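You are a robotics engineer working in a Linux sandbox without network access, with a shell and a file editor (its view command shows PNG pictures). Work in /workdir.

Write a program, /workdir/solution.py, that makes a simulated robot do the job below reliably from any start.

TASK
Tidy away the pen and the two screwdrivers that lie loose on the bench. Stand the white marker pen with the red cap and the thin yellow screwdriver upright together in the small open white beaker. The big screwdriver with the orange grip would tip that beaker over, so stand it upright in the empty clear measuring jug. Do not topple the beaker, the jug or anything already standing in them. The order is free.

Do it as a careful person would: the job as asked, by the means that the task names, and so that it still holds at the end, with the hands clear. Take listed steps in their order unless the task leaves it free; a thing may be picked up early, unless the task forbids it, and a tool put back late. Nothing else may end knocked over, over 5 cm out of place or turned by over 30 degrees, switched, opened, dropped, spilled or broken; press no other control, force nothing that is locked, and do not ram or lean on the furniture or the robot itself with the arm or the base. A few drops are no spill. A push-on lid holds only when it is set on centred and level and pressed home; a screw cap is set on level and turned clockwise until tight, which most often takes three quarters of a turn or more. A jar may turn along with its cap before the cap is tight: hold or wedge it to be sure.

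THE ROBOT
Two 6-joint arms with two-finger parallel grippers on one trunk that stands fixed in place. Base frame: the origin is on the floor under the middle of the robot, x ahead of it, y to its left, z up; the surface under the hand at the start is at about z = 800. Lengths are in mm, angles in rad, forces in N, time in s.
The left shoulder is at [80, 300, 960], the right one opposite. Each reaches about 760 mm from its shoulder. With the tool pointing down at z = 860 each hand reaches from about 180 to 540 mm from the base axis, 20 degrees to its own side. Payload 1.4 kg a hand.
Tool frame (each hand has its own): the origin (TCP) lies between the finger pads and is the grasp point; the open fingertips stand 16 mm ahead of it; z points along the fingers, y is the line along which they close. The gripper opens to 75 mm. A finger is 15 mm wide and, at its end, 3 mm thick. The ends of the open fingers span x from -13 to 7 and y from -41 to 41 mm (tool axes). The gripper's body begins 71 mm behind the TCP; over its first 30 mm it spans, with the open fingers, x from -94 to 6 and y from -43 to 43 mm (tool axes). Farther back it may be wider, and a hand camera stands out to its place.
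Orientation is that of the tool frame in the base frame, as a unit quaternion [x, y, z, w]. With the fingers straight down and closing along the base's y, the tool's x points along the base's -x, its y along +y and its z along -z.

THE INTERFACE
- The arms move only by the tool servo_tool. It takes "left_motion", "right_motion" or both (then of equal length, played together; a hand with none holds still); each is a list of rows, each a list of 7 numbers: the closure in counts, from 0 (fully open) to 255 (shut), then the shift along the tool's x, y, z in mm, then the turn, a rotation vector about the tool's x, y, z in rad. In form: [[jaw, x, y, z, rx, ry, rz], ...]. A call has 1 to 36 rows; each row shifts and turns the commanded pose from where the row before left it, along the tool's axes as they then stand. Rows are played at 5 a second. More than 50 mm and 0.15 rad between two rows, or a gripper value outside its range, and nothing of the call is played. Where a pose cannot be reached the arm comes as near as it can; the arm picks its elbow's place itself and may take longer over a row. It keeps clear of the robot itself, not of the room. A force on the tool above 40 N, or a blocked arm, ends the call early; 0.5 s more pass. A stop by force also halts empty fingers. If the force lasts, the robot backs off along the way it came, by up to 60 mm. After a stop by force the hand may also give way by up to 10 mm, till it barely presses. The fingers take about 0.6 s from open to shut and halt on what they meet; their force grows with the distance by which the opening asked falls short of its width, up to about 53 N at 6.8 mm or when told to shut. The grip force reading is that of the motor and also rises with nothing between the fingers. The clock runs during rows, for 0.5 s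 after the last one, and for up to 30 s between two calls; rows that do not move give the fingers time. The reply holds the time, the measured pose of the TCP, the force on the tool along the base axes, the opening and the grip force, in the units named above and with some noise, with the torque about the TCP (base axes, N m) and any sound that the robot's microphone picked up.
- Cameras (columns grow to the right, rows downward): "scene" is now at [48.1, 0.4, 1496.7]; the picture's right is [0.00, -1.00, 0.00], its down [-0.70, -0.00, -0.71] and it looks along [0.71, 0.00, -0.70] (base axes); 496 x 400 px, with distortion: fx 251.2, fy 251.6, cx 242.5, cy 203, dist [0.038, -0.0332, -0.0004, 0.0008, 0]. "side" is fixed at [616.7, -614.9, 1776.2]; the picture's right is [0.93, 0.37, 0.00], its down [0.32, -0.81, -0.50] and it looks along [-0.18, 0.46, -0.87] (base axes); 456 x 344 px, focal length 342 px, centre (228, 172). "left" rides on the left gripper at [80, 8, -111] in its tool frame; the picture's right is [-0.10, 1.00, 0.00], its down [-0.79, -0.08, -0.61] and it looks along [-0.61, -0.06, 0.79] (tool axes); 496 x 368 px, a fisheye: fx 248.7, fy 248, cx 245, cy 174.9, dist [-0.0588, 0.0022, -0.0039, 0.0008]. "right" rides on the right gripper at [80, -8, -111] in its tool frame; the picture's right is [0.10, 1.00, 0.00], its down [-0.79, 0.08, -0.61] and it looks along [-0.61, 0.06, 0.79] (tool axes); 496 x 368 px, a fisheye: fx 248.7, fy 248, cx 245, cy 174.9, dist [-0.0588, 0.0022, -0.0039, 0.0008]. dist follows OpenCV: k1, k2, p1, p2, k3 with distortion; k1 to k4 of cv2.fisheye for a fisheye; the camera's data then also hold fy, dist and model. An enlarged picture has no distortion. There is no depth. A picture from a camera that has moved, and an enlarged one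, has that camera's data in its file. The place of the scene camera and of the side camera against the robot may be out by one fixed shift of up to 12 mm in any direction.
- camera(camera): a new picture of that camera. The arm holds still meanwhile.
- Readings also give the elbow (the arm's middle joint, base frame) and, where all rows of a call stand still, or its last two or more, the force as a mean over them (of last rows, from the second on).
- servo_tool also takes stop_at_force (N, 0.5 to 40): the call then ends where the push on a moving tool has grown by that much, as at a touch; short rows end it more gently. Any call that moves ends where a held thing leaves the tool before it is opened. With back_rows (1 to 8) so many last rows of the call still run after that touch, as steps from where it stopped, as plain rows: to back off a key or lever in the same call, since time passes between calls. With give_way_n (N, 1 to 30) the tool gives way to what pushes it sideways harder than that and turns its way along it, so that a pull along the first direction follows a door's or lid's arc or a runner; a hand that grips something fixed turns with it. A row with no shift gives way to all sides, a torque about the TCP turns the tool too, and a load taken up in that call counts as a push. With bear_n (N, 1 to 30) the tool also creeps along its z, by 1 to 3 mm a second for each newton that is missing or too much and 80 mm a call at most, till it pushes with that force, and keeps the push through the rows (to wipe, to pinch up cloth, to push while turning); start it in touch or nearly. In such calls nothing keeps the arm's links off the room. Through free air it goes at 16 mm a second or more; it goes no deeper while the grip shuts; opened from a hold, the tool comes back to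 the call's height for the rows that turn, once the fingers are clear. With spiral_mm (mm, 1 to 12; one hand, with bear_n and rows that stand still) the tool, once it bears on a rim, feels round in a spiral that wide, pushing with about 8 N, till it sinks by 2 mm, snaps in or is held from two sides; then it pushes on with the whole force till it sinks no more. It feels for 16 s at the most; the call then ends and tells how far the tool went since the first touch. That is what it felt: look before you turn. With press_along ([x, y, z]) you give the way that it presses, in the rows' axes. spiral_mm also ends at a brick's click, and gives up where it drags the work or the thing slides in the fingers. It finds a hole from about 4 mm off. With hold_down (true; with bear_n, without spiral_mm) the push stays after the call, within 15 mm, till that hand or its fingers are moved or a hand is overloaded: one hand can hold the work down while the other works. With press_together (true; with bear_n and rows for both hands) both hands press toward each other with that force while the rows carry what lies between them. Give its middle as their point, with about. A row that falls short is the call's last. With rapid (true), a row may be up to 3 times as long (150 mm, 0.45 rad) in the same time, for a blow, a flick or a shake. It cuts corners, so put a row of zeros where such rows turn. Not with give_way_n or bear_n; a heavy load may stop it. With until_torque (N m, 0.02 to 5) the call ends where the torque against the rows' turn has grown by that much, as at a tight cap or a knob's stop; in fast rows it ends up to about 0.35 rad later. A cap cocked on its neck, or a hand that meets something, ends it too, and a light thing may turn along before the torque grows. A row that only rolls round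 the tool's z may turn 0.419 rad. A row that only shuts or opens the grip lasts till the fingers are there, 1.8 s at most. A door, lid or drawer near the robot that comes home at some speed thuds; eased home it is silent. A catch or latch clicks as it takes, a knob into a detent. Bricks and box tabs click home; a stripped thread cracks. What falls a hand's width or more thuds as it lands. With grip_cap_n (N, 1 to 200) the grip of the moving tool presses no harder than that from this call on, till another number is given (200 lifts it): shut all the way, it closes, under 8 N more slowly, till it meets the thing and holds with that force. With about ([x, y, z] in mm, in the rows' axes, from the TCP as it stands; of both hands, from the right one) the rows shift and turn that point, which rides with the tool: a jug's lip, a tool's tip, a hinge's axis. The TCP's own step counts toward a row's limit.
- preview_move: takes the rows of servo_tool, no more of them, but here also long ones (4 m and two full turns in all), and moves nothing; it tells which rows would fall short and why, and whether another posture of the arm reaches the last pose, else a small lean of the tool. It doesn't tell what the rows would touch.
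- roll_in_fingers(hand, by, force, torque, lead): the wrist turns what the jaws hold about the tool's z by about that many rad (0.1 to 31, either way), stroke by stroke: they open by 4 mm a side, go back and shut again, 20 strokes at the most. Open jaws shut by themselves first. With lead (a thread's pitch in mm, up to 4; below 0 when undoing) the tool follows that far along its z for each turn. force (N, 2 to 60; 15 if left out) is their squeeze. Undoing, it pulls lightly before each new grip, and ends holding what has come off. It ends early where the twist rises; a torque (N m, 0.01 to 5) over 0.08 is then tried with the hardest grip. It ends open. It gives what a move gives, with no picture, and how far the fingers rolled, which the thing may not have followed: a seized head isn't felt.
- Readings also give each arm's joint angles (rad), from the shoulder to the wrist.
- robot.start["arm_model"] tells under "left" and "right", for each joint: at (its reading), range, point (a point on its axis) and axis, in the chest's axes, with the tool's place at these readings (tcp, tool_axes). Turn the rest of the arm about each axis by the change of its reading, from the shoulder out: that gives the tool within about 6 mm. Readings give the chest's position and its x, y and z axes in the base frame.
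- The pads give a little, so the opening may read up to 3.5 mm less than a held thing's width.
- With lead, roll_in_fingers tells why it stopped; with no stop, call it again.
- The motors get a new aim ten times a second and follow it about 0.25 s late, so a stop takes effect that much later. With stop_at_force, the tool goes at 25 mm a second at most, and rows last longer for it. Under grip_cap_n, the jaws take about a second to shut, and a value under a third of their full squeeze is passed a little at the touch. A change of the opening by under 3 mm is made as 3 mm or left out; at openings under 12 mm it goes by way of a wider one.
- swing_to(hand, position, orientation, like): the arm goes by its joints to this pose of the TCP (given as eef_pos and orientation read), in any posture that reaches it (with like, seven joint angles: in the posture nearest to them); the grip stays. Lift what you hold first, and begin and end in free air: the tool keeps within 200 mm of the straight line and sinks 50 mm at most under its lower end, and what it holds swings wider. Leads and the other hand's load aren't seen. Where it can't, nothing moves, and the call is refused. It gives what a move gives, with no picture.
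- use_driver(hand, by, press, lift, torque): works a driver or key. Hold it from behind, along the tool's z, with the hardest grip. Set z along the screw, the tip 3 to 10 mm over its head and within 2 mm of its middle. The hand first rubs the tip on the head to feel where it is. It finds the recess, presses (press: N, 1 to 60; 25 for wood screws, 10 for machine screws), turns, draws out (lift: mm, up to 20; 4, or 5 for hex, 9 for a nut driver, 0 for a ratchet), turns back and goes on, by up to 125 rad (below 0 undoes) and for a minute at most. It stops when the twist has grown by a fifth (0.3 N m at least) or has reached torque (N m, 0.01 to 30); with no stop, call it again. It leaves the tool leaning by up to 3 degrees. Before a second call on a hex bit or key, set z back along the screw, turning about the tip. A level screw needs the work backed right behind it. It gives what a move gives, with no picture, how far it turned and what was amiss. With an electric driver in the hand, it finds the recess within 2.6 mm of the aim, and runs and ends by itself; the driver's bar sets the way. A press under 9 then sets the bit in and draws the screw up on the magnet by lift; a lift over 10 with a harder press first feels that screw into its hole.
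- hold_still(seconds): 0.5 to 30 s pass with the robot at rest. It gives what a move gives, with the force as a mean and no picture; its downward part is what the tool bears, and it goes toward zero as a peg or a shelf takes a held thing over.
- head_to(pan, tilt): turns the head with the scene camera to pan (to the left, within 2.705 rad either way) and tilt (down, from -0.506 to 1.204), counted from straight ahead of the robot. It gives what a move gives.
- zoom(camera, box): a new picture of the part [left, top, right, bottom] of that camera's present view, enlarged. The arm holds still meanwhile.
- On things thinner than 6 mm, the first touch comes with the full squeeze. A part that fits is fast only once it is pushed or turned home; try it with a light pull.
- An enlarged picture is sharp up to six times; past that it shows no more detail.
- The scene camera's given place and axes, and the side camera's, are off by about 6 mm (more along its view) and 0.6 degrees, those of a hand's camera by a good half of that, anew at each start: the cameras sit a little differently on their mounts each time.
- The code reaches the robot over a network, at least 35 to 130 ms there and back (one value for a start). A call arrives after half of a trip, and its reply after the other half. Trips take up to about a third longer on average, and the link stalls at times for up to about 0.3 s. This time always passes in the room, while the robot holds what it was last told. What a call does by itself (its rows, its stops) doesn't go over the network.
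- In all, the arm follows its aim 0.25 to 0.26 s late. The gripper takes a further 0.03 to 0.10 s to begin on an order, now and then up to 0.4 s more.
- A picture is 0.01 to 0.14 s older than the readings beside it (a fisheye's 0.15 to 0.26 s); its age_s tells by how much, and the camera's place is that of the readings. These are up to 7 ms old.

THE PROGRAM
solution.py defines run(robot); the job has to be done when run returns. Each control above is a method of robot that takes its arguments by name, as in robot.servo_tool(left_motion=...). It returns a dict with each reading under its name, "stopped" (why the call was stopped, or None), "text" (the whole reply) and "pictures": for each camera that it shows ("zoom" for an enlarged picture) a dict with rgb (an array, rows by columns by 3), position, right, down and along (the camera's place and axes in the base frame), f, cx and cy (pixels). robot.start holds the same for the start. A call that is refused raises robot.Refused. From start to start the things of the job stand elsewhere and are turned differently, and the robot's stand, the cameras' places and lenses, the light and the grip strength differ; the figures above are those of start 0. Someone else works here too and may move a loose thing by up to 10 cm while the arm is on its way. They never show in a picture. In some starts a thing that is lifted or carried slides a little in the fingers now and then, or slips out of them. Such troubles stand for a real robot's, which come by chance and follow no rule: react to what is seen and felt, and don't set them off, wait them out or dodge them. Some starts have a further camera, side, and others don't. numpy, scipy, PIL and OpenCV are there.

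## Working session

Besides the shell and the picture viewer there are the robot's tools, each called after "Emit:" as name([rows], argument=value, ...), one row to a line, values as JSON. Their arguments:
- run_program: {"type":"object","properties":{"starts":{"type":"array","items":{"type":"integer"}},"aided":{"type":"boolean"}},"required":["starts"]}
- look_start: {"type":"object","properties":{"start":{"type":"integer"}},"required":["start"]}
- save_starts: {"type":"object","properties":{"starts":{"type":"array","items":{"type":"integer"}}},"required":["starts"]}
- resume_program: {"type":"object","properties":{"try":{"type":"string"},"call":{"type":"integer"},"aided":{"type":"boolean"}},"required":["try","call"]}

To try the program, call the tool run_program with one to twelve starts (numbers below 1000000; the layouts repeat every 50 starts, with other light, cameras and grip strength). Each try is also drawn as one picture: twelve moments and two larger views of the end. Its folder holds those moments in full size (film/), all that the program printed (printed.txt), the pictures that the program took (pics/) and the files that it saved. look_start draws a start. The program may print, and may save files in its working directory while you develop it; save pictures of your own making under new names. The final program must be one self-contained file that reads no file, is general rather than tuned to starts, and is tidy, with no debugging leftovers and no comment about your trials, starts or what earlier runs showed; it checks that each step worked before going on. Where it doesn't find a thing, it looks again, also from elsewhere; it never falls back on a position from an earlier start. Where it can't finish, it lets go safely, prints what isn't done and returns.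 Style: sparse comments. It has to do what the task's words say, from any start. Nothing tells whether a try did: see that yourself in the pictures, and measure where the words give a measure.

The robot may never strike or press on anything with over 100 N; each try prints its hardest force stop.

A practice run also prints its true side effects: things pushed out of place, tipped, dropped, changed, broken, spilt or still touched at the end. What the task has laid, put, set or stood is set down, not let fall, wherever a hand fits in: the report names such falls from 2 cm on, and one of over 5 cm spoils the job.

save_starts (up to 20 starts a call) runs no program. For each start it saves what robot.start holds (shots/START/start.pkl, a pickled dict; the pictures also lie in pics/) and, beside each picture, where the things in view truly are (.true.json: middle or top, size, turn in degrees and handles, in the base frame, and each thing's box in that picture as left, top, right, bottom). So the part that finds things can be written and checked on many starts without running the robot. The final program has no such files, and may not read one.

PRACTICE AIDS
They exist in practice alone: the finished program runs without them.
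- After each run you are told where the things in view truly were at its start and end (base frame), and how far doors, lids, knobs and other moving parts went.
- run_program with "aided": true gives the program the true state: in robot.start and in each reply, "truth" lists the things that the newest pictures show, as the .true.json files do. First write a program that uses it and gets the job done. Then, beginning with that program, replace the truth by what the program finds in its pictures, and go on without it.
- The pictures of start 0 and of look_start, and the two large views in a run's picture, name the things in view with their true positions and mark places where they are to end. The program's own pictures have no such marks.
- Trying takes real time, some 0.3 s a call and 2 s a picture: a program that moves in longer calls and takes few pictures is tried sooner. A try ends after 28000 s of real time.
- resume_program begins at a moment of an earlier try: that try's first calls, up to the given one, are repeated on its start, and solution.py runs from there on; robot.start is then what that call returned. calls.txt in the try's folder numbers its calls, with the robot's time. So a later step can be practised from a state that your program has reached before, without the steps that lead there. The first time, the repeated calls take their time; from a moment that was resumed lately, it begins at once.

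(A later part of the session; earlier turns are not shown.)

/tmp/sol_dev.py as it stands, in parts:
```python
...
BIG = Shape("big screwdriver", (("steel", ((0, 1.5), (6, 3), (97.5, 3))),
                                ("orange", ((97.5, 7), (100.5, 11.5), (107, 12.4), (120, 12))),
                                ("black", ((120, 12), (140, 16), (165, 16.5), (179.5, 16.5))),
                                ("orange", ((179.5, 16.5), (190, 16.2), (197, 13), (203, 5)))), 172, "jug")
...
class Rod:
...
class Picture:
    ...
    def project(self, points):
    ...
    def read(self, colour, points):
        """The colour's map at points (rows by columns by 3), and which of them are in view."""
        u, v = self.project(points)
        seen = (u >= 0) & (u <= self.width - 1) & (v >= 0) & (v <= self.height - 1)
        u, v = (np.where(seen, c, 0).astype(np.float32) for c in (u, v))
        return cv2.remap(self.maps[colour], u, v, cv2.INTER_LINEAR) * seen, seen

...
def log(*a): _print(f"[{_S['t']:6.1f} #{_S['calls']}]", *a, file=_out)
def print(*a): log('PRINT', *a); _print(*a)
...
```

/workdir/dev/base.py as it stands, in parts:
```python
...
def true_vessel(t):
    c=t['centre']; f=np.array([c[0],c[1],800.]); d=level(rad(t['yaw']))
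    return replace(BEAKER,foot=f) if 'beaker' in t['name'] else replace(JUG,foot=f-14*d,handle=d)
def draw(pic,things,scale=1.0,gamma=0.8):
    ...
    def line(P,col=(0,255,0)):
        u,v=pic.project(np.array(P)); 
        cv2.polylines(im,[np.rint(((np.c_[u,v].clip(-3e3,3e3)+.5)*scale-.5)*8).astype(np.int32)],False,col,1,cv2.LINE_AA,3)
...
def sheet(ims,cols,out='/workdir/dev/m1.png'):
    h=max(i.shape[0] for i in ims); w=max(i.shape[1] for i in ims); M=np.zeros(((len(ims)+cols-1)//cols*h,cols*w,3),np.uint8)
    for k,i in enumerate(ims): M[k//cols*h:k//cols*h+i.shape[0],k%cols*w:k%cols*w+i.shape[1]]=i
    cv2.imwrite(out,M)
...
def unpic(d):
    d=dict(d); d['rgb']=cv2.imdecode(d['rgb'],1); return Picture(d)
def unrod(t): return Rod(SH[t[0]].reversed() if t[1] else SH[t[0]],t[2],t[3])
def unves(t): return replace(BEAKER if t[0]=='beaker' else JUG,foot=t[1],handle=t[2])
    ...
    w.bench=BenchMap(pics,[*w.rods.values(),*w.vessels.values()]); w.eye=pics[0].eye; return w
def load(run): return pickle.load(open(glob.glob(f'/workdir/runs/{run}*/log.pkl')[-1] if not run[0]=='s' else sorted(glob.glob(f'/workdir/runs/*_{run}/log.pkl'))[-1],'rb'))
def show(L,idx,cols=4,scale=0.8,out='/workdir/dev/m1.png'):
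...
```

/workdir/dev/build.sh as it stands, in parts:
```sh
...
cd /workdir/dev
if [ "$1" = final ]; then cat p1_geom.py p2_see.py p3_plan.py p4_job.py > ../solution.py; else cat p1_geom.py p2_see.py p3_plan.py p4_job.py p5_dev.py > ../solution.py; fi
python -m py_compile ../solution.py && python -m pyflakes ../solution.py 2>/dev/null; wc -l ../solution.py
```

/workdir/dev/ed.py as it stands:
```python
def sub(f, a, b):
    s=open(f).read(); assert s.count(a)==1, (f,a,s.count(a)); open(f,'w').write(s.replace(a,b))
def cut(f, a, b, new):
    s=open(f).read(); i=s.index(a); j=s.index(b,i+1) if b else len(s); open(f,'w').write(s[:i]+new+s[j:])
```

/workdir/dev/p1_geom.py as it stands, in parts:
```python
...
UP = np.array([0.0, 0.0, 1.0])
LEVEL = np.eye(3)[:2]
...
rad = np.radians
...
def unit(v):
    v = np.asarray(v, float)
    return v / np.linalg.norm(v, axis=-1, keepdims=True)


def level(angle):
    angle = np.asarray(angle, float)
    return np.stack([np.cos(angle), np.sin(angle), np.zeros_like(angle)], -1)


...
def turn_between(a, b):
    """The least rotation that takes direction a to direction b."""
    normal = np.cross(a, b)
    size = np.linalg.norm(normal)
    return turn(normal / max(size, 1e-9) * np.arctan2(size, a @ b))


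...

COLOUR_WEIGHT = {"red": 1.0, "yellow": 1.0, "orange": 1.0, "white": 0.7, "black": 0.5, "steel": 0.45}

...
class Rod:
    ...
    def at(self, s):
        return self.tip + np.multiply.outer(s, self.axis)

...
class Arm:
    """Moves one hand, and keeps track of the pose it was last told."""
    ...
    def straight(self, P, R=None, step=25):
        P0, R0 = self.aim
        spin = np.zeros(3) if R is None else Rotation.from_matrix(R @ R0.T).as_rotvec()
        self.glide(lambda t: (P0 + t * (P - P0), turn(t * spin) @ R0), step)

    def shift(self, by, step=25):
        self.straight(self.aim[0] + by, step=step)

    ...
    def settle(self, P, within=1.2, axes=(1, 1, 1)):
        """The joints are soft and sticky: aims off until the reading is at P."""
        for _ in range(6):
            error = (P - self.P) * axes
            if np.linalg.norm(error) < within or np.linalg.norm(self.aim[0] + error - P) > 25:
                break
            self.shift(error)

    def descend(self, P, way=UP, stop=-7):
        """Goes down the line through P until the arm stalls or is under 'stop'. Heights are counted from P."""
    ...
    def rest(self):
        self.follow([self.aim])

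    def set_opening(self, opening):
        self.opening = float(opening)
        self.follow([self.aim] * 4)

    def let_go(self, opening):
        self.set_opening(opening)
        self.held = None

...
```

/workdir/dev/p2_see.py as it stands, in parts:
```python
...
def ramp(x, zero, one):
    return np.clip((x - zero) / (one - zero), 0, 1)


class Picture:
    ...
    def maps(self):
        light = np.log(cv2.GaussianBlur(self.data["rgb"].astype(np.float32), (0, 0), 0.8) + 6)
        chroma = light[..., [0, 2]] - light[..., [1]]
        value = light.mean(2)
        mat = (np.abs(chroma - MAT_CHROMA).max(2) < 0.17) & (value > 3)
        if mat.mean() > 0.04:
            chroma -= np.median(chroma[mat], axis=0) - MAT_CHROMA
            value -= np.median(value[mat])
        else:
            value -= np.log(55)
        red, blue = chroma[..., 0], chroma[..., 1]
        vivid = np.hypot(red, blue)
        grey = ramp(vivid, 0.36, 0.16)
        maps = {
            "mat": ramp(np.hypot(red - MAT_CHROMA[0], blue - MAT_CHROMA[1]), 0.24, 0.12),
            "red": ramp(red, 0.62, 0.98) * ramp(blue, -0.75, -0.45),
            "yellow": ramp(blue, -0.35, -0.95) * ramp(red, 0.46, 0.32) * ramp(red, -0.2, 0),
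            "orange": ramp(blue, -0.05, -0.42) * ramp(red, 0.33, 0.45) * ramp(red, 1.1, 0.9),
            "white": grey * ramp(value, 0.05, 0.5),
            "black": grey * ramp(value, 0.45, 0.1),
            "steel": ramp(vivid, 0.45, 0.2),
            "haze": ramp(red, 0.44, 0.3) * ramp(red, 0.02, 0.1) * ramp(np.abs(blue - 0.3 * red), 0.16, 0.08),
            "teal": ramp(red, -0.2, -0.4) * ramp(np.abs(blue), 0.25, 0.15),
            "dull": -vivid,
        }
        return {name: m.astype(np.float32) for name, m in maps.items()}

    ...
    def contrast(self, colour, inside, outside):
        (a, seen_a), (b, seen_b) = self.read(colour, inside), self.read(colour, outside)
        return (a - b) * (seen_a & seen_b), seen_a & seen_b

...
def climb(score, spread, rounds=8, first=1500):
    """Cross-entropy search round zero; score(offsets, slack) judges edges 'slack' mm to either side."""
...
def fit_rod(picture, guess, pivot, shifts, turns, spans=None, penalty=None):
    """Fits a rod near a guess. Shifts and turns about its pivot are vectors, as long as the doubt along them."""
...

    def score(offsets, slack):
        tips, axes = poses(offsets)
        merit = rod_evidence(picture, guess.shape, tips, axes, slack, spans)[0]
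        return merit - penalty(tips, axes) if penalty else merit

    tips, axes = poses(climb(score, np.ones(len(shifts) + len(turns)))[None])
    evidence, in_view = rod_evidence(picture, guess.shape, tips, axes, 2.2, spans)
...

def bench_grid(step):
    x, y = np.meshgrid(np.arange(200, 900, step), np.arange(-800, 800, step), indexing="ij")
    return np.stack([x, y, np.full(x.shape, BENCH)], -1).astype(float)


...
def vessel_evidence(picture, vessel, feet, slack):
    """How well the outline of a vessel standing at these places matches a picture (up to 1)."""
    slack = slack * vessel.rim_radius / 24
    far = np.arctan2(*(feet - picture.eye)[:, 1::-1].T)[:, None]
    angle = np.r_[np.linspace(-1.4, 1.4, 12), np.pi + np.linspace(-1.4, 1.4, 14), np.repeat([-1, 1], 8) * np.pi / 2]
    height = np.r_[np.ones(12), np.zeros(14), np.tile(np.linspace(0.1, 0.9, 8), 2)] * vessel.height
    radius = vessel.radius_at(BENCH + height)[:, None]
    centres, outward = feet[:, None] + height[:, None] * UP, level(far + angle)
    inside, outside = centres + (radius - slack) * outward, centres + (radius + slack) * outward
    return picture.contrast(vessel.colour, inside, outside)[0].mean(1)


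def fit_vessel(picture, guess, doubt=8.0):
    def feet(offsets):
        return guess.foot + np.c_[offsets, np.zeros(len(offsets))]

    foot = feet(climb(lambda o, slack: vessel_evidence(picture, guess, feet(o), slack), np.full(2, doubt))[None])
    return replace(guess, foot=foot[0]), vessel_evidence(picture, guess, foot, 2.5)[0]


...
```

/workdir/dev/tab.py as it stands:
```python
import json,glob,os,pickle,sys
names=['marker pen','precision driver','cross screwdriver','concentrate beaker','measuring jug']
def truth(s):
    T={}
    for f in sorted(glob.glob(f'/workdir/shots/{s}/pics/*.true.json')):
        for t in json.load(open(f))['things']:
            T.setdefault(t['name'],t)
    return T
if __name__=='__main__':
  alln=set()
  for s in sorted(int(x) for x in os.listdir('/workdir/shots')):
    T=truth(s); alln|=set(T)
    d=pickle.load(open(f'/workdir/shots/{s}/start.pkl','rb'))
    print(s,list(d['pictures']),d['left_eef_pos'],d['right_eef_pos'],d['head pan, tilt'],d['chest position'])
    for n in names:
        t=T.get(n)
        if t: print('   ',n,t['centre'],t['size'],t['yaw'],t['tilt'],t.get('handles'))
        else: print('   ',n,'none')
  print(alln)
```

Emit:
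resume_program(try="012_start5", call=246, aided=true)

```text
start 5: the program ran to its end; ended at 312 s after 15 calls; force stops 0; side effects: none; picture: runs/013_start5/film.png
truly, at the start (base frame, mm): marker pen middle [378.0, 272.0, 809.0], turned -55.0 degrees; concentrate beaker middle [384.0, -74.0, 834.0], turned 120.0 degrees; precision driver middle [364.0, 101.0, 805.0], turned -8.0 degrees; cross screwdriver middle [402.0, -397.0, 815.0], turned -31.0 degrees; measuring jug middle [425.0, -198.0, 872.0], turned 178.0 degrees; probe lead middle [572.0, -245.0, 815.0]; meter probe middle [572.0, -388.0, 805.0], turned -90.0 degrees; multimeter dial middle [627.0, -250.0, 839.0], turned to 0.0 degrees (shut 0.0, open 120.0); meter probe middle [602.0, -388.0, 805.0], turned -90.0 degrees; multimeter middle [639.0, -250.0, 820.0], turned -90.0 degrees; probe lead middle [643.0, -349.0, 809.0]; servo motor middle [595.0, 335.0, 813.0], turned -55.0 degrees; lithium cell middle [630.0, -480.0, 812.0], turned -90.0 degrees; test motor disc middle [730.0, -385.0, 846.0], turned to -0.0 degrees (shut 0.0, open 360.0); vice screw middle [620.0, 401.0, 822.0], turned to 0.0 degrees (shut 0.0, open 1800.0); six volt test motor middle [730.0, -385.0, 820.0], turned -90.0 degrees
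truly, at the end (base frame, mm): marker pen middle [384.0, -62.0, 870.0], turned 123.0 degrees; concentrate beaker middle [389.0, -75.0, 834.0], turned 116.0 degrees; precision driver middle [396.0, -86.0, 864.0], turned 155.0 degrees; cross screwdriver middle [442.0, -210.0, 891.0], turned 53.0 degrees; measuring jug middle [426.0, -199.0, 872.0], turned 180.0 degrees; probe lead middle [572.0, -245.0, 815.0]; multimeter dial middle [627.0, -250.0, 839.0], turned to 0.0 degrees (shut 0.0, open 120.0); multimeter middle [639.0, -250.0, 820.0], turned -90.0 degrees; meter probe middle [572.0, -388.0, 805.0], turned -90.0 degrees; meter probe middle [602.0, -388.0, 805.0], turned -90.0 degrees; probe lead middle [643.0, -349.0, 809.0]; small lithium cell middle [685.0, -122.0, 805.0], turned -86.0 degrees; ultrasonic distance sensor middle [698.0, -81.0, 818.0], turned -79.0 degrees; test motor disc middle [730.0, -385.0, 846.0], turned to -0.0 degrees (shut 0.0, open 360.0); test lamp bulb middle [760.0, -295.0, 833.0], turned -90.0 degrees; lithium cell middle [630.0, -480.0, 812.0], turned -90.0 degrees
truly, parts that move: multimeter dial turns from 0 (shut) to 120 (open) degrees: 0 at the start, 0 to 0 on the way, 0 at the end; test motor disc turns from 0 (shut) to 360 (open) degrees: -0 at the start, -0 to -0 on the way, -0 at the end; vice screw turns from 0 (shut) to 1800 (open) degrees: 0 at the start, 0 to 0 on the way, 0 at the end; left robot wheel turns from 0 (shut) to 360 (open) degrees: -0 at the start, -0 to -0 on the way, -0 at the end
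down jug [ 440. -199.] tip [10.   1.4  5.1] axis [  8.8 -22.9  96.9] lean 14.2 z 904.0
[ 467.6 -238.7  978.3]
eased jug [ 440. -199.] tip [10.   1.4  5.1] axis [  8.8 -22.9  96.9] lean 14.2 z 904.0
[ 467.6 -238.7  978.4]
open jug [ 440. -199.] tip [30.6 24.7 -0.2] axis [-28.  -35.   89.4] lean 26.7 z 891.0
[ 467.6 -238.8  978.3]
wait jug [ 440. -199.] tip [30.6 24.7 -0.2] axis [-28.  -35.   89.4] lean 26.7 z 891.0
rise jug [ 440. -199.] tip [30.6 24.7 -0.2] axis [-28.  -35.   89.4] lean 26.7 z 891.0
[ 465.2 -238.5  986.4]
rise jug [ 440. -199.] tip [30.6 24.7 -0.2] axis [-28.  -35.   89.4] lean 26.7 z 891.0
[ 465.1 -238.2 1006.5]
rise jug [ 440. -199.] tip [30.6 24.7 -0.2] axis [-28.  -35.   89.4] lean 26.7 z 891.0
[ 465.2 -239.  1026.5]
rise jug [ 440. -199.] tip [30.6 24.7 -0.2] axis [-28.  -35.   89.4] lean 26.7 z 891.0
[ 466.3 -238.  1047.8]
```

```bash
cd /workdir/dev; cat > exp_head.py <<'EOF'

np.set_printoptions(precision=1, suppress=True)
def state(robot):
    r = robot.camera(camera='scene'); T={t['name']:t for t in r['truth']}
    b,j=T['cross screwdriver'],T['measuring jug']
    c=np.array(b['centre']); ax=unit(np.array(b['handles'][0])-c); f=np.array([*j['centre'][:2],800])-14*level(rad(j['yaw']))
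    return c-102*ax-f, ax, c[2]
def snap(robot, tag):
    t,ax,z=state(robot); print(tag,'tip',t,'rim',(t+ax*140/ax[2])[:2],'lean %.1f'%np.degrees(np.arccos(ax[2])),'z',z); return z
def trial(robot,a,tip,toward,reach):
    a.shift(20*UP,10)
    want=unit(np.r_[reach*toward[:2]-tip,140])
    for k in range(3):
        t,ax,z=state(robot); spin=turn_between(ax,want); Pt=a.P-172*ax
        P=Pt+(np.r_[tip,13]-t)+172*want
        a.straight(a.aim[0]+P-a.P, spin@a.aim[1],10); a.settle(P,1.0)
    a.descend(a.P-8*UP,UP,-8); a.shift(4*UP)
    snap(robot,f'want {tip} down'); a.let_go(73); a.rest(); z=snap(robot,'      open')
    if z<897: return False
    a.set_opening(0); return a.width>20
EOF
cat p1_geom.py exp_head.py - > ../solution.py <<'EOF'
def run(robot):
    a = Arm(robot, 'right'); a.opening = 0
    d=unit([0.8,-0.6,0]); n=np.cross(UP,d)
    for back,side in((0,0),(-10,0),(6,0),(12,0),(18,0),(24,0),(30,0)):
        if not trial(robot,a,(-back*d+side*n)[:2],d,37): break
EOF
```

```text
(no output)
```

Emit:
resume_program(try="012_start5", call=246, aided=true)

```text
start 5: the program ran to its end; ended at 339 s after 44 calls; force stops 0; side effects: none; picture: runs/014_start5/film.png
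truly, at the start (base frame, mm): marker pen middle [378.0, 272.0, 809.0], turned -55.0 degrees; concentrate beaker middle [384.0, -74.0, 834.0], turned 120.0 degrees; precision driver middle [364.0, 101.0, 805.0], turned -8.0 degrees; cross screwdriver middle [402.0, -397.0, 815.0], turned -31.0 degrees; measuring jug middle [425.0, -198.0, 872.0], turned 178.0 degrees; probe lead middle [572.0, -245.0, 815.0]; meter probe middle [572.0, -388.0, 805.0], turned -90.0 degrees; multimeter dial middle [627.0, -250.0, 839.0], turned to 0.0 degrees (shut 0.0, open 120.0); meter probe middle [602.0, -388.0, 805.0], turned -90.0 degrees; multimeter middle [639.0, -250.0, 820.0], turned -90.0 degrees; probe lead middle [643.0, -349.0, 809.0]; servo motor middle [595.0, 335.0, 813.0], turned -55.0 degrees; lithium cell middle [630.0, -480.0, 812.0], turned -90.0 degrees; test motor disc middle [730.0, -385.0, 846.0], turned to -0.0 degrees (shut 0.0, open 360.0); vice screw middle [620.0, 401.0, 822.0], turned to 0.0 degrees (shut 0.0, open 1800.0); six volt test motor middle [730.0, -385.0, 820.0], turned -90.0 degrees
truly, at the end (base frame, mm): marker pen middle [384.0, -62.0, 870.0], turned 123.0 degrees; concentrate beaker middle [389.0, -75.0, 834.0], turned 116.0 degrees; precision driver middle [396.0, -86.0, 864.0], turned 155.0 degrees; cross screwdriver middle [438.0, -204.0, 894.0], turned 18.0 degrees; measuring jug middle [426.0, -199.0, 872.0], turned 180.0 degrees; probe lead middle [572.0, -245.0, 815.0]; multimeter dial middle [627.0, -250.0, 839.0], turned to 0.0 degrees (shut 0.0, open 120.0); multimeter middle [639.0, -250.0, 820.0], turned -90.0 degrees; meter probe middle [572.0, -388.0, 805.0], turned -90.0 degrees; meter probe middle [602.0, -388.0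, 805.0], turned -90.0 degrees; probe lead middle [643.0, -349.0, 809.0]; ultrasonic distance sensor middle [698.0, -81.0, 818.0], turned -79.0 degrees; charger module middle [719.0, -109.0, 808.0], turned -108.0 degrees; test motor disc middle [730.0, -385.0, 846.0], turned to -0.0 degrees (shut 0.0, open 360.0); single-board computer middle [668.0, -14.0, 816.0], turned 63.0 degrees; twelve volt test lamp middle [760.0, -295.0, 812.0], turned -90.0 degrees
truly, parts that move: multimeter dial turns from 0 (shut) to 120 (open) degrees: 0 at the start, 0 to 0 on the way, 0 at the end; test motor disc turns from 0 (shut) to 360 (open) degrees: -0 at the start, -0 to -0 on the way, -0 at the end; vice screw turns from 0 (shut) to 1800 (open) degrees: 0 at the start, 0 to 0 on the way, 0 at the end
want [0. 0.] down tip [7.  1.2 5.9] rim [ 32.4 -21.7] lean 13.7 z 905.0
      open tip [6.  1.  6.2] rim [ 31.5 -24.5] lean 14.4 z 905.0
want [ 8. -6.] down tip [18.4 -2.4  5.6] rim [ 35.9 -19.9] lean 10.0 z 906.0
      open tip [50.9 11.4  8.3] rim [-35.5 -15.4] lean 32.9 z 894.0
```

```bash
cd /workdir/dev; cat p1_geom.py exp_head.py - > ../solution.py <<'EOF'
def run(robot):
    a = Arm(robot, 'right'); a.opening = 0
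    d=unit([0.9,-0.4,0]); n=np.cross(UP,d)
    for back,side in((12,0),(12,8),(12,-12),(18,0),(18,8),(18,-12),(24,0),(30,0),(36,0)):
        if not trial(robot,a,(-back*d+side*n)[:2],d,35): break
EOF
```

```text
(no output)
```

Emit:
resume_program(try="012_start5", call=246, aided=true)

```text
start 5: the program ran to its end; ended at 366 s after 75 calls; force stops 0; side effects: none; picture: runs/015_start5/film.png
truly, at the start (base frame, mm): marker pen middle [378.0, 272.0, 809.0], turned -55.0 degrees; concentrate beaker middle [384.0, -74.0, 834.0], turned 120.0 degrees; precision driver middle [364.0, 101.0, 805.0], turned -8.0 degrees; cross screwdriver middle [402.0, -397.0, 815.0], turned -31.0 degrees; measuring jug middle [425.0, -198.0, 872.0], turned 178.0 degrees; probe lead middle [572.0, -245.0, 815.0]; meter probe middle [572.0, -388.0, 805.0], turned -90.0 degrees; multimeter dial middle [627.0, -250.0, 839.0], turned to 0.0 degrees (shut 0.0, open 120.0); meter probe middle [602.0, -388.0, 805.0], turned -90.0 degrees; multimeter middle [639.0, -250.0, 820.0], turned -90.0 degrees; probe lead middle [643.0, -349.0, 809.0]; servo motor middle [595.0, 335.0, 813.0], turned -55.0 degrees; lithium cell middle [630.0, -480.0, 812.0], turned -90.0 degrees; test motor disc middle [730.0, -385.0, 846.0], turned to -0.0 degrees (shut 0.0, open 360.0); vice screw middle [620.0, 401.0, 822.0], turned to 0.0 degrees (shut 0.0, open 1800.0); six volt test motor middle [730.0, -385.0, 820.0], turned -90.0 degrees
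truly, at the end (base frame, mm): marker pen middle [384.0, -62.0, 870.0], turned 123.0 degrees; concentrate beaker middle [389.0, -75.0, 834.0], turned 116.0 degrees; precision driver middle [396.0, -86.0, 864.0], turned 155.0 degrees; cross screwdriver middle [450.0, -198.0, 891.0], turned 178.0 degrees; measuring jug middle [426.0, -199.0, 872.0], turned 179.0 degrees; probe lead middle [572.0, -245.0, 815.0]; multimeter dial middle [627.0, -250.0, 839.0], turned to 0.0 degrees (shut 0.0, open 120.0); multimeter middle [639.0, -250.0, 820.0], turned -90.0 degrees; meter probe middle [572.0, -388.0, 805.0], turned -90.0 degrees; meter probe middle [602.0, -388.0, 805.0], turned -90.0 degrees; probe lead middle [643.0, -349.0, 809.0]; ultrasonic distance sensor middle [698.0, -81.0, 818.0], turned -79.0 degrees; charger module middle [719.0, -109.0, 808.0], turned -108.0 degrees; single-board computer middle [668.0, -14.0, 816.0], turned 63.0 degrees; test lamp bulb middle [760.0, -295.0, 833.0], turned -90.0 degrees; test motor disc middle [730.0, -385.0, 846.0], turned to -0.0 degrees (shut 0.0, open 360.0)
truly, parts that move: multimeter dial turns from 0 (shut) to 120 (open) degrees: 0 at the start, 0 to 0 on the way, 0 at the end; test motor disc turns from 0 (shut) to 360 (open) degrees: -0 at the start, -0 to -0 on the way, -0 at the end; vice screw turns from 0 (shut) to 1800 (open) degrees: 0 at the start, 0 to 0 on the way, 0 at the end
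want [-11.    4.9] down tip [-9.8  7.5  7.9] rim [ 35.1 -13.6] lean 19.5 z 904.0
      open tip [-10.4   6.2   7.6] rim [ 37.2 -17.6] lean 20.8 z 903.0
want [-7.7 12.2] down tip [-2.3 12.2  7.4] rim [ 37.3 -14.2] lean 18.8 z 904.0
      open tip [-3.  11.1  7.9] rim [ 39.3 -15.3] lean 19.6 z 904.0
want [-15.8  -6.1] down tip [-9.2 -4.4  7.4] rim [ 37.5 -12.2] lean 18.7 z 904.0
      open tip [-48.2   3.1   7.3] rim [49.2  0. ] lean 34.8 z 891.0
```

```bash
cd /workdir/dev; cp /tmp/sol_dev.py ../solution.py; cat > t10.py <<'EOF'
exec(open('/workdir/dev/base.py').read())
cases=[]
for run in sys.argv[1:]:
    L=load(run)
    for i,e in enumerate(L):
        if e['tag']=='check_vessel' and e['vessel'][0]=='jug':
            t=e['truth']['cross screwdriver']
            if 895<t['centre'][2]<908:
                j=max(k for k in range(i) if L[k]['tag']=='see_over_vessel'); cases.append((run,i,e,L[j],L[j-1]))
pickle.dump(cases,open('floor_cases.pkl','wb'))
ims=[]
for run,i,e,h,hv in cases:
    pic=unpic(e['pic']); v=unves(e['vessel']); t=e['truth']['cross screwdriver']; c=np.array(t['centre']); ax=unit(np.array(t['handles'][0])-c)
    tv=true_vessel(e['truth']['measuring jug']); rod=Rod(BIG,c-102*ax-tv.foot+v.foot,ax)
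    u,w=pic.project(v.foot+40*UP); im=draw(pic,[],1,0.7); 
    pu,pv=pic.project(rod.tip); cv2.circle(im,(int(pu),int(pv)),9,(0,255,0),1)
    ims.append(cv2.resize(im[max(0,int(w)-130):int(w)+110,max(0,int(u)-100):int(u)+100],None,fx=1.2,fy=1.2)); print(run,i,rod.tip-v.foot)
sheet(ims,5)
EOF
python t10.py 012_start5 012_start2 012_start21 012_start0 012_start3 010_start5 010_start2 010_start21 010_start13
```

```text
012_start5 83 [10.   1.4  5.1]
012_start2 92 [-4.2 11.7  5. ]
012_start21 92 [-4.2 11.7  5. ]
012_start0 91 [-6.3 -9.4  6. ]
012_start3 100 [-3.  -1.8  3.4]
010_start5 120 [-5.9 -6.3  5.2]
010_start2 196 [ -5.3 -10.7   6.8]
010_start21 98 [-4.9  1.9  5.9]
010_start13 69 [-8.  -7.3  6.5]
```

View /workdir/dev/m1.png

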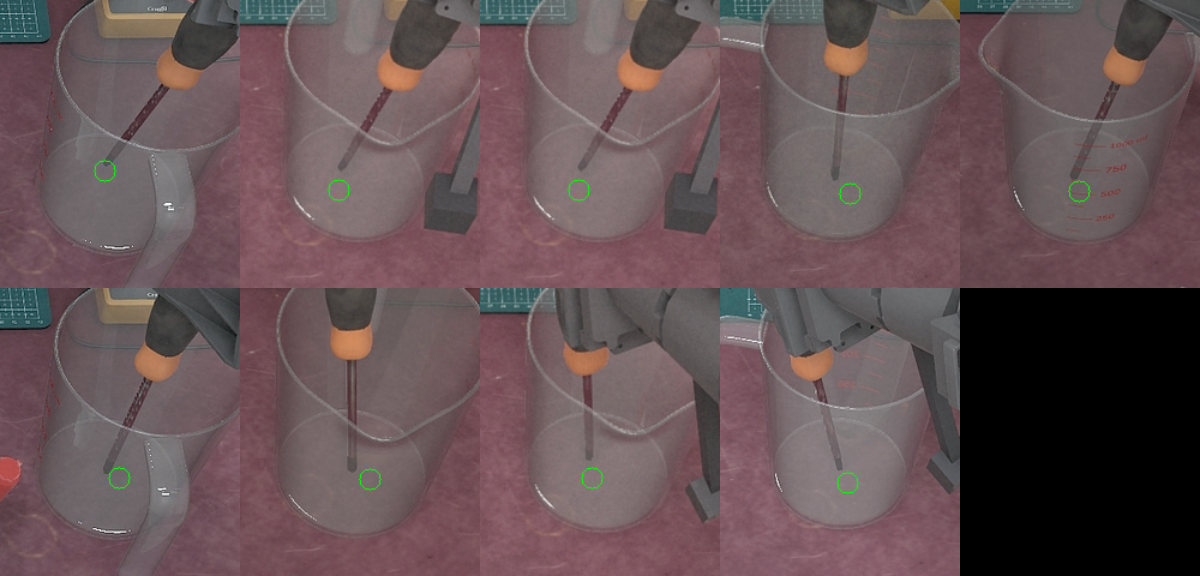

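```bash
cd /workdir/dev; python - <<'EOF'
from ed import *
sub('base.py',"glob.glob(f'/workdir/runs/{run}*/log.pkl')[-1]","sorted(glob.glob(f'/workdir/runs/{run}*/log.pkl'))[0]")
sub('p1_geom.py','"black": 0.5, "steel": 0.45}','"black": 0.5, "steel": 0.45, "shade": 1.5}')
sub('p2_see.py','''            "dull": -vivid,
''','''            "dull": -vivid,
            "shade": ramp(cv2.morphologyEx(value, cv2.MORPH_BLACKHAT, np.ones((13, 13))), 0.03, 0.18),
''')
sub('p2_see.py','''def bench_grid(step):''','''def fit_in_clear_vessel(picture, guess):
    """Fits a screwdriver whose tip is on the floor of a clear vessel, where its shaft shows as a dark line."""
    (_, shaft), *handle = guess.shape.sections
    shaded = replace(guess, shape=replace(guess.shape, sections=(("shade", shaft), *handle)))
    rod, quality = fit_rod(picture, shaded, 0, 9 * LEVEL, rad(4) * LEVEL, [(0, guess.shape.grip - 35)])
    return replace(rod, shape=guess.shape), quality


def bench_grid(step):''')
EOF
python t10.py 012_start5 012_start2 012_start21 012_start0 012_start3 010_start5 010_start2 010_start21 010_start13 >/dev/null; cat > t11.py <<'EOF'
exec(open('/workdir/dev/base.py').read())
ims=[]
for run,i,e,h,hv in pickle.load(open('floor_cases.pkl','rb')):
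    pic=unpic(e['pic']); v=unves(e['vessel']); r=unrod(h['fit']); g=Rod(BIG,v.foot+5*UP-3*unit(r.axis*(1,1,0)),r.axis)
    f,q=fit_in_clear_vessel(pic,g); t=e['truth']['cross screwdriver']; tv=true_vessel(e['truth']['measuring jug'])
    print(run,'q %.2f'%q,'tip',f.tip-v.foot,'rim',(f.at(140/f.axis[2])-v.foot)[:2],'mid err',f.at(102)-v.foot-(t['centre']-tv.foot))
    u,w=pic.project(v.foot+40*UP); im=draw(pic,[f,v],1,0.7)
    ims.append(cv2.resize(im[max(0,int(w)-130):int(w)+110,max(0,int(u)-100):int(u)+100],None,fx=1.2,fy=1.2))
sheet(ims,5)
EOF
python t11.py
```

```text
012_start5 q 0.83 tip [15.5  1.5  5. ] rim [ 25.3 -34.6] mid err [ 3.4 -1.9 -0.5]
012_start2 q 0.77 tip [-2.8 -0.6  5. ] rim [46.7 -0.1] mid err [ 9.6  2.9 -2.8]
012_start21 q 0.80 tip [12.8  9.9  5. ] rim [ 18.  -24.5] mid err [13.5 -2.7 -0. ]
012_start0 q 0.81 tip [6.4 0.4 5. ] rim [35.1  3.7] mid err [15.   3.1 -1.1]
012_start3 q 0.84 tip [7.7 3.  5. ] rim [ 32.6 -35.5] mid err [15.3 -3.8 -1.1]
010_start5 q 0.86 tip [-1.2  3.8  5. ] rim [ 29.3 -16.3] mid err [ 6.3  3.1 -1.3]
010_start2 q 0.73 tip [1.5 1.1 5. ] rim [48.1 17.2] mid err [13.6  4.9 -2.8]
010_start21 q 0.78 tip [12.1  3.   5. ] rim [25.6 20.6] mid err [15.9 -2.6 -0.3]
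010_start13 q 0.76 tip [ 4.8 -2.   5. ] rim [21.1 32.3] mid err [11.6  2.4 -0.6]
```

View /workdir/dev/m1.png

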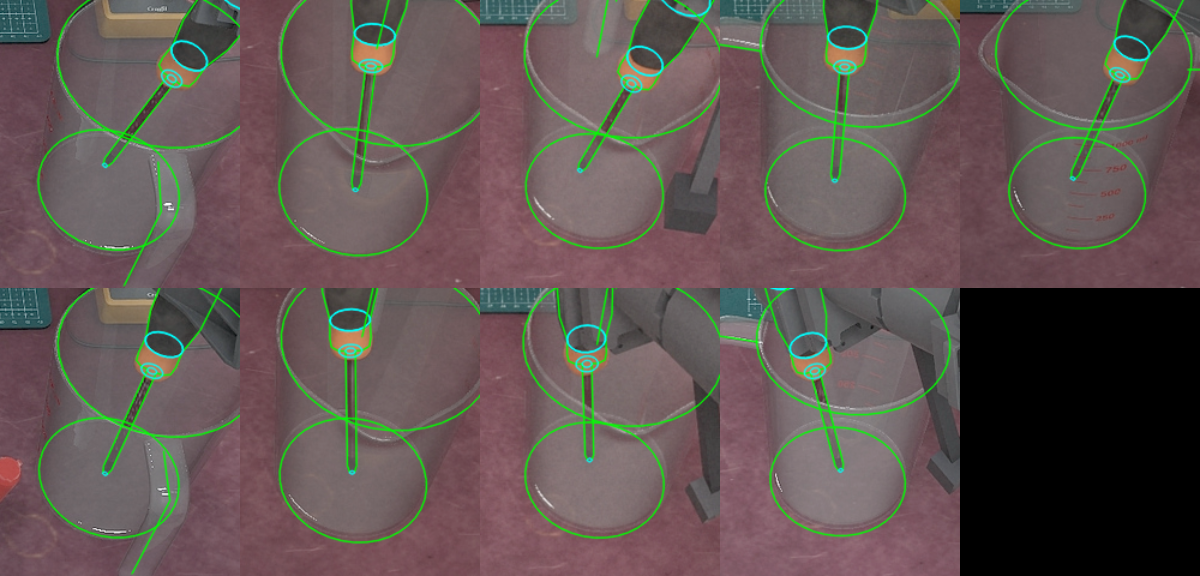

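```bash
cd /workdir/dev; cat > t12.py <<'EOF'
exec(open('/workdir/dev/base.py').read())
import os
from multiprocessing import Pool
def one(run):
    L=load(run); out=[]; ref=None
    for i,e in enumerate(L):
        if 'vessel' not in e or e['q']<.5 or e['pic'].get('model')=='fisheye' or e['pic']['position'][2]<1400: continue
        t=e['truth'].get('measuring jug' if e['vessel'][0]=='jug' else 'concentrate beaker')
        if not t or abs(t['centre'][2]-(872 if e['vessel'][0]=='jug' else 834))>2: continue
        eye=e['pic']['position']; tv=true_vessel(t)
        if e['vessel'][0]=='beaker':
            if ref is None and e['tag']=='find_vessel': ref=e['vessel'][1]-eye-tv.foot
            continue
        if ref is None: continue
        out.append((i,e,eye,tv))
    out=[out[k] for k in sorted(set([0,1,len(out)-5,len(out)-3,len(out)-2,len(out)-1])) if k>=0 and k<len(out)]
    s=run+'\n'
    for i,e,eye,tv in out:
        v,q=fit_vessel(unpic(e['pic']),unves(e['vessel']),6)
        s+=f"   {e['tag'][:5]} {e['q']:.2f}{(e['vessel'][1]-eye-tv.foot-ref)[:2].round(0)}>{q:.2f}{(v.foot-eye-tv.foot-ref)[:2].round(0)}"
    return s
with Pool(8) as p: print('\n'.join(p.map(one,sys.argv[1:])))
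EOF
python - <<'EOF'
from ed import *
sub('p2_see.py','''            "shade": ramp(''','''            "gleam": ramp(cv2.morphologyEx(value, cv2.MORPH_TOPHAT, np.ones((7, 7))), 0.02, 0.15),
            "shade": ramp(''')
sub('p2_see.py','''    return picture.contrast(vessel.colour, inside, outside)[0].mean(1)
''','''    return picture.contrast(vessel.colour, inside, outside)[0].mean(1)


def rim_evidence(picture, vessel, feet, slack):
    """How well the bright line of a clear vessel's rim matches a picture."""
    centres, outward = feet[:, None] + vessel.height * UP, level(rad(np.arange(0, 360, 8)))
    on, outside = (centres + (vessel.rim_radius + by) * outward for by in (-1, 2.5 * slack + 2))
    return picture.contrast("gleam", on, outside)[0].mean(1)
''')
cut('p2_see.py','    foot = feet(climb(lambda','    return replace(guess, foot=foot[0])','''    def score(offsets, slack):
        merit = vessel_evidence(picture, guess, feet(offsets), slack)
        return merit + 1.5 * rim_evidence(picture, guess, feet(offsets), slack) if guess.colour == "haze" else merit

    foot = feet(climb(score, np.full(2, doubt))[None])
''')
EOF
python t12.py 012_start5 012_start2 012_start21 012_start0 012_start3 010_start13
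```

```text
012_start5
   find_ 0.65[-1. -0.]>0.64[1. 2.]   find_ 0.69[ 1. -1.]>0.64[1. 2.]   check 0.66[ 1. -1.]>0.62[1. 2.]   check 0.64[ 1. -1.]>0.58[1. 2.]   check 0.64[ 4. -0.]>0.62[1. 1.]   find_ 0.62[ 2. -1.]>0.59[-0.  2.]
012_start2
   find_ 0.95[-2. -5.]>0.90[ 0. -5.]   find_ 0.94[-1. -4.]>0.90[ 1. -4.]   check 0.89[-1. -5.]>0.86[ 1. -5.]   check 0.90[-2. -5.]>0.87[ 1. -6.]   check 0.90[-0. -5.]>0.89[ 1. -6.]   find_ 0.90[-1. -4.]>0.88[ 0. -5.]
012_start21
   find_ 0.75[-6. -4.]>0.72[-0. -6.]   find_ 0.74[-6. -4.]>0.73[-1. -6.]   check 0.74[-5. -4.]>0.69[-1. -7.]   check 0.77[-6. -4.]>0.71[-2. -7.]   check 0.67[-10.  -5.]>0.61[-5. -6.]   find_ 0.72[-7. -4.]>0.70[-1. -5.]
012_start0
   find_ 0.71[-8. -6.]>0.72[-4. -5.]   find_ 0.74[-6. -6.]>0.72[-4. -5.]   check 0.67[-10.  -6.]>0.69[-4. -5.]   check 0.62[-11.  -4.]>0.70[-4. -5.]   check 0.62[-12.  -5.]>0.70[-5. -5.]   find_ 0.65[-12.  -5.]>0.69[-5. -5.]
012_start3
   find_ 0.73[-7. -6.]>0.68[-6. -8.]   find_ 0.72[-7. -6.]>0.66[-6. -8.]   check 0.67[-12.  -3.]>0.67[-5. -8.]   check 0.70[-10.  -5.]>0.69[-6. -8.]   check 0.75[-11.  -4.]>0.71[-7. -6.]   find_ 0.70[-7. -8.]>0.66[-7. -9.]
010_start13
   find_ 0.74[-7. -1.]>0.72[-4. -1.]   find_ 0.71[-5. -3.]>0.72[-4. -1.]   find_ 0.73[-7. -1.]>0.72[-4. -1.]   check 0.71[-6. -1.]>0.73[-4. -1.]   check 0.63[-8.  0.]>0.62[-4. -1.]   find_ 0.71[-4. -2.]>0.74[-4. -1.]
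```

```bash
cd /workdir/dev; sed -i "s/v=unves(e\['vessel'\]); r=/v=fit_vessel(pic,unves(e['vessel']),6)[0]; r=/" t11.py; python t11.py
```

```text
012_start5 q 0.84 tip [18.5  0.   5. ] rim [ 28.5 -36.3] mid err [ 6.6 -3.5 -0.5]
012_start2 q 0.77 tip [-4.7  0.   5. ] rim [45.5  0.7] mid err [ 8.1  3.6 -3. ]
012_start21 q 0.80 tip [ 7.6 11.2  5. ] rim [ 12.5 -23.3] mid err [ 8.1 -1.5 -0. ]
012_start0 q 0.82 tip [-0.8  0.3  5. ] rim [28.2  3.5] mid err [ 8.   2.9 -1.1]
012_start3 q 0.84 tip [3.6 5.6 5. ] rim [ 27.3 -33.1] mid err [10.3 -1.3 -1. ]
010_start5 q 0.85 tip [-0.3  1.1  5. ] rim [ 29.4 -18.7] mid err [ 6.7  0.7 -1.2]
010_start2 q 0.72 tip [-3.3 -0.7  5. ] rim [41.4 16. ] mid err [ 7.6  3.5 -2.5]
010_start21 q 0.78 tip [6.4 5.3 5. ] rim [19.8 23. ] mid err [10.  -0.2 -0.3]
010_start13 q 0.76 tip [ 1.3 -1.1  5. ] rim [18.1 32.9] mid err [ 8.4  3.1 -0.5]
```

View /workdir/dev/m1.png

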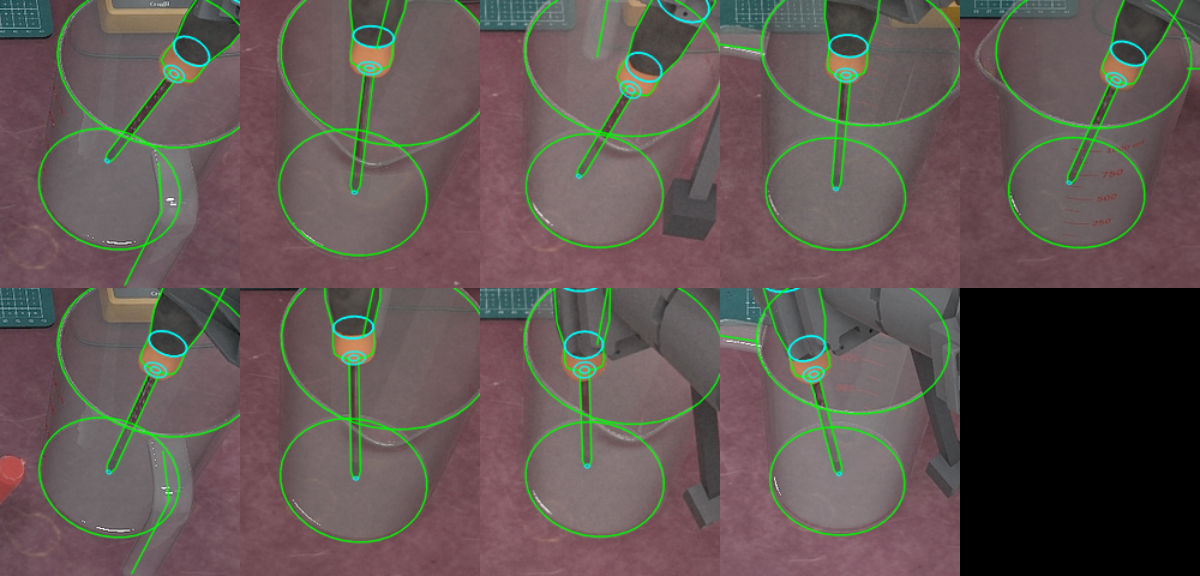

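```bash
cd /workdir/dev; for s in 0 2 21 3; do tail -14 ../runs/012_start$s/out.txt | grep -E "find_vessel|fit_standing" | cut -c15-200 | sed -E 's/ d \[[^]]*\]//; s/ dtip \[[^]]*\]//' | awk '!s[$2]++'; echo; done; python - <<'EOF'
exec(open('/workdir/dev/base.py').read())
ims=[]
for run in ('012_start0','012_start2','012_start3'):
    L=load(run); e=[e for e in L if e['tag']=='fit_standing' and e['fit'][0].startswith('big')][-1]; b=[e for e in L if 'vessel' in e and e['vessel'][0]=='jug'][-1]
    pic=unpic(e['pic']); v=fit_vessel(pic,unves(b['vessel']),6)[0]; t=e['truth']['cross screwdriver']; tv=true_vessel(e['truth']['measuring jug'])
    im=draw(pic,[v],1.3,0.7)
    for p in (t['centre'],t['handles'][0]):
        u,w=pic.project(np.array(p)-tv.foot+v.foot); cv2.circle(im,(int(u*1.3),int(w*1.3)),3,(255,0,0),-1)
    ims.append(im[:,120:520]); print(t)
sheet(ims,3)
EOF
```

```text
    find_vessel beaker q 0.66 at [639.1  99.5 800. ] err [-9.9  9.5] #92
    find_vessel jug q 0.65 at [ 503.8 -104.1  800. ] err [-21.3   3.6] #93
    fit_standing marker pen q 0.83 ang 8.5 c [653.5  94.2 866.3] err [-5.5  8.2 -3.7] #94
    fit_standing thin screwdriver q 1.00 ang 20.8 c [629.8 109.5 863.2] err [-10.2  10.5  -0.8] #96
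    fit_standing big screwdriver q 0.63 ang 4.0 c [545.9 -98.2 900.8] err [-4.1  7.8 -3.2] #98

    find_vessel beaker q 0.78 at [454.5  68.5 800. ] err [-6.5  5.5] #98
    find_vessel jug q 0.90 at [ 437.2 -119.3  800. ] err [-7.2  1.6] #99
    fit_standing marker pen q 0.98 ang 2.3 c [467.5  61.  868.8] err [-5.5  4.  -2.2] #100
    fit_standing thin screwdriver q 1.00 ang 11.0 c [452.4  84.1 862.5] err [-5.6  8.1 -0.5] #102
    fit_standing big screwdriver q 0.64 ang 6.2 c [ 470.5 -118.2  899.2] err [ 2.5  4.8 -3.8] #104

    find_vessel beaker q 0.80 at [487.   61.2 800. ] err [-12.    7.2] #93
    find_vessel jug q 0.72 at [ 462.4 -121.9  800. ] err [-18.6   3.3] #94
    fit_standing marker pen q 0.97 ang 4.2 c [492.9  47.6 869.3] err [-11.1   6.6  -2.7] #95
    fit_standing thin screwdriver q 1.00 ang 6.1 c [499.3  69.9 862.7] err [-9.7  8.9 -0.3] #97
    fit_standing big screwdriver q 0.59 ang 8.2 c [ 476.1 -152.   899.6] err [-5.9 -4.  -1.4] #99

    find_vessel beaker q 0.71 at [578.9 135.9 800. ] err [-3.1 12.9] #101
    find_vessel jug q 0.70 at [502.1 -62.  800. ] err [-10.2   4.1] #102
    fit_standing marker pen q 0.93 ang 23.9 c [570.1 123.9 868.5] err [-3.9 10.9 -1.5] #103
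    fit_standing thin screwdriver q 0.97 ang 15.9 c [576.6 153.3 864.7] err [-1.4 17.3  1.7] #105
    fit_standing big screwdriver q 0.66 ang 7.0 c [525.1 -86.5 898.6] err [ 1.1  4.5 -3.4] #107

{'name': 'cross screwdriver', 'centre': [550.0, -106.0, 904.0], 'size': [204.0, 34.0, 31.0], 'yaw': -161.0, 'tilt': 73, 'foot_top_z': [800.0, 1007.0], 'handles': [[567.0, -99.0, 957.0]]}
{'name': 'cross screwdriver', 'centre': [468.0, -123.0, 903.0], 'size': [204.0, 34.0, 31.0], 'yaw': -161.0, 'tilt': 75, 'foot_top_z': [799.0, 1007.0], 'handles': [[486.0, -116.0, 956.0]]}
{'name': 'cross screwdriver', 'centre': [524.0, -91.0, 902.0], 'size': [204.0, 34.0, 31.0], 'yaw': 123.0, 'tilt': 96, 'foot_top_z': [797.0, 1006.0], 'handles': [[532.0, -103.0, 956.0]]}
```

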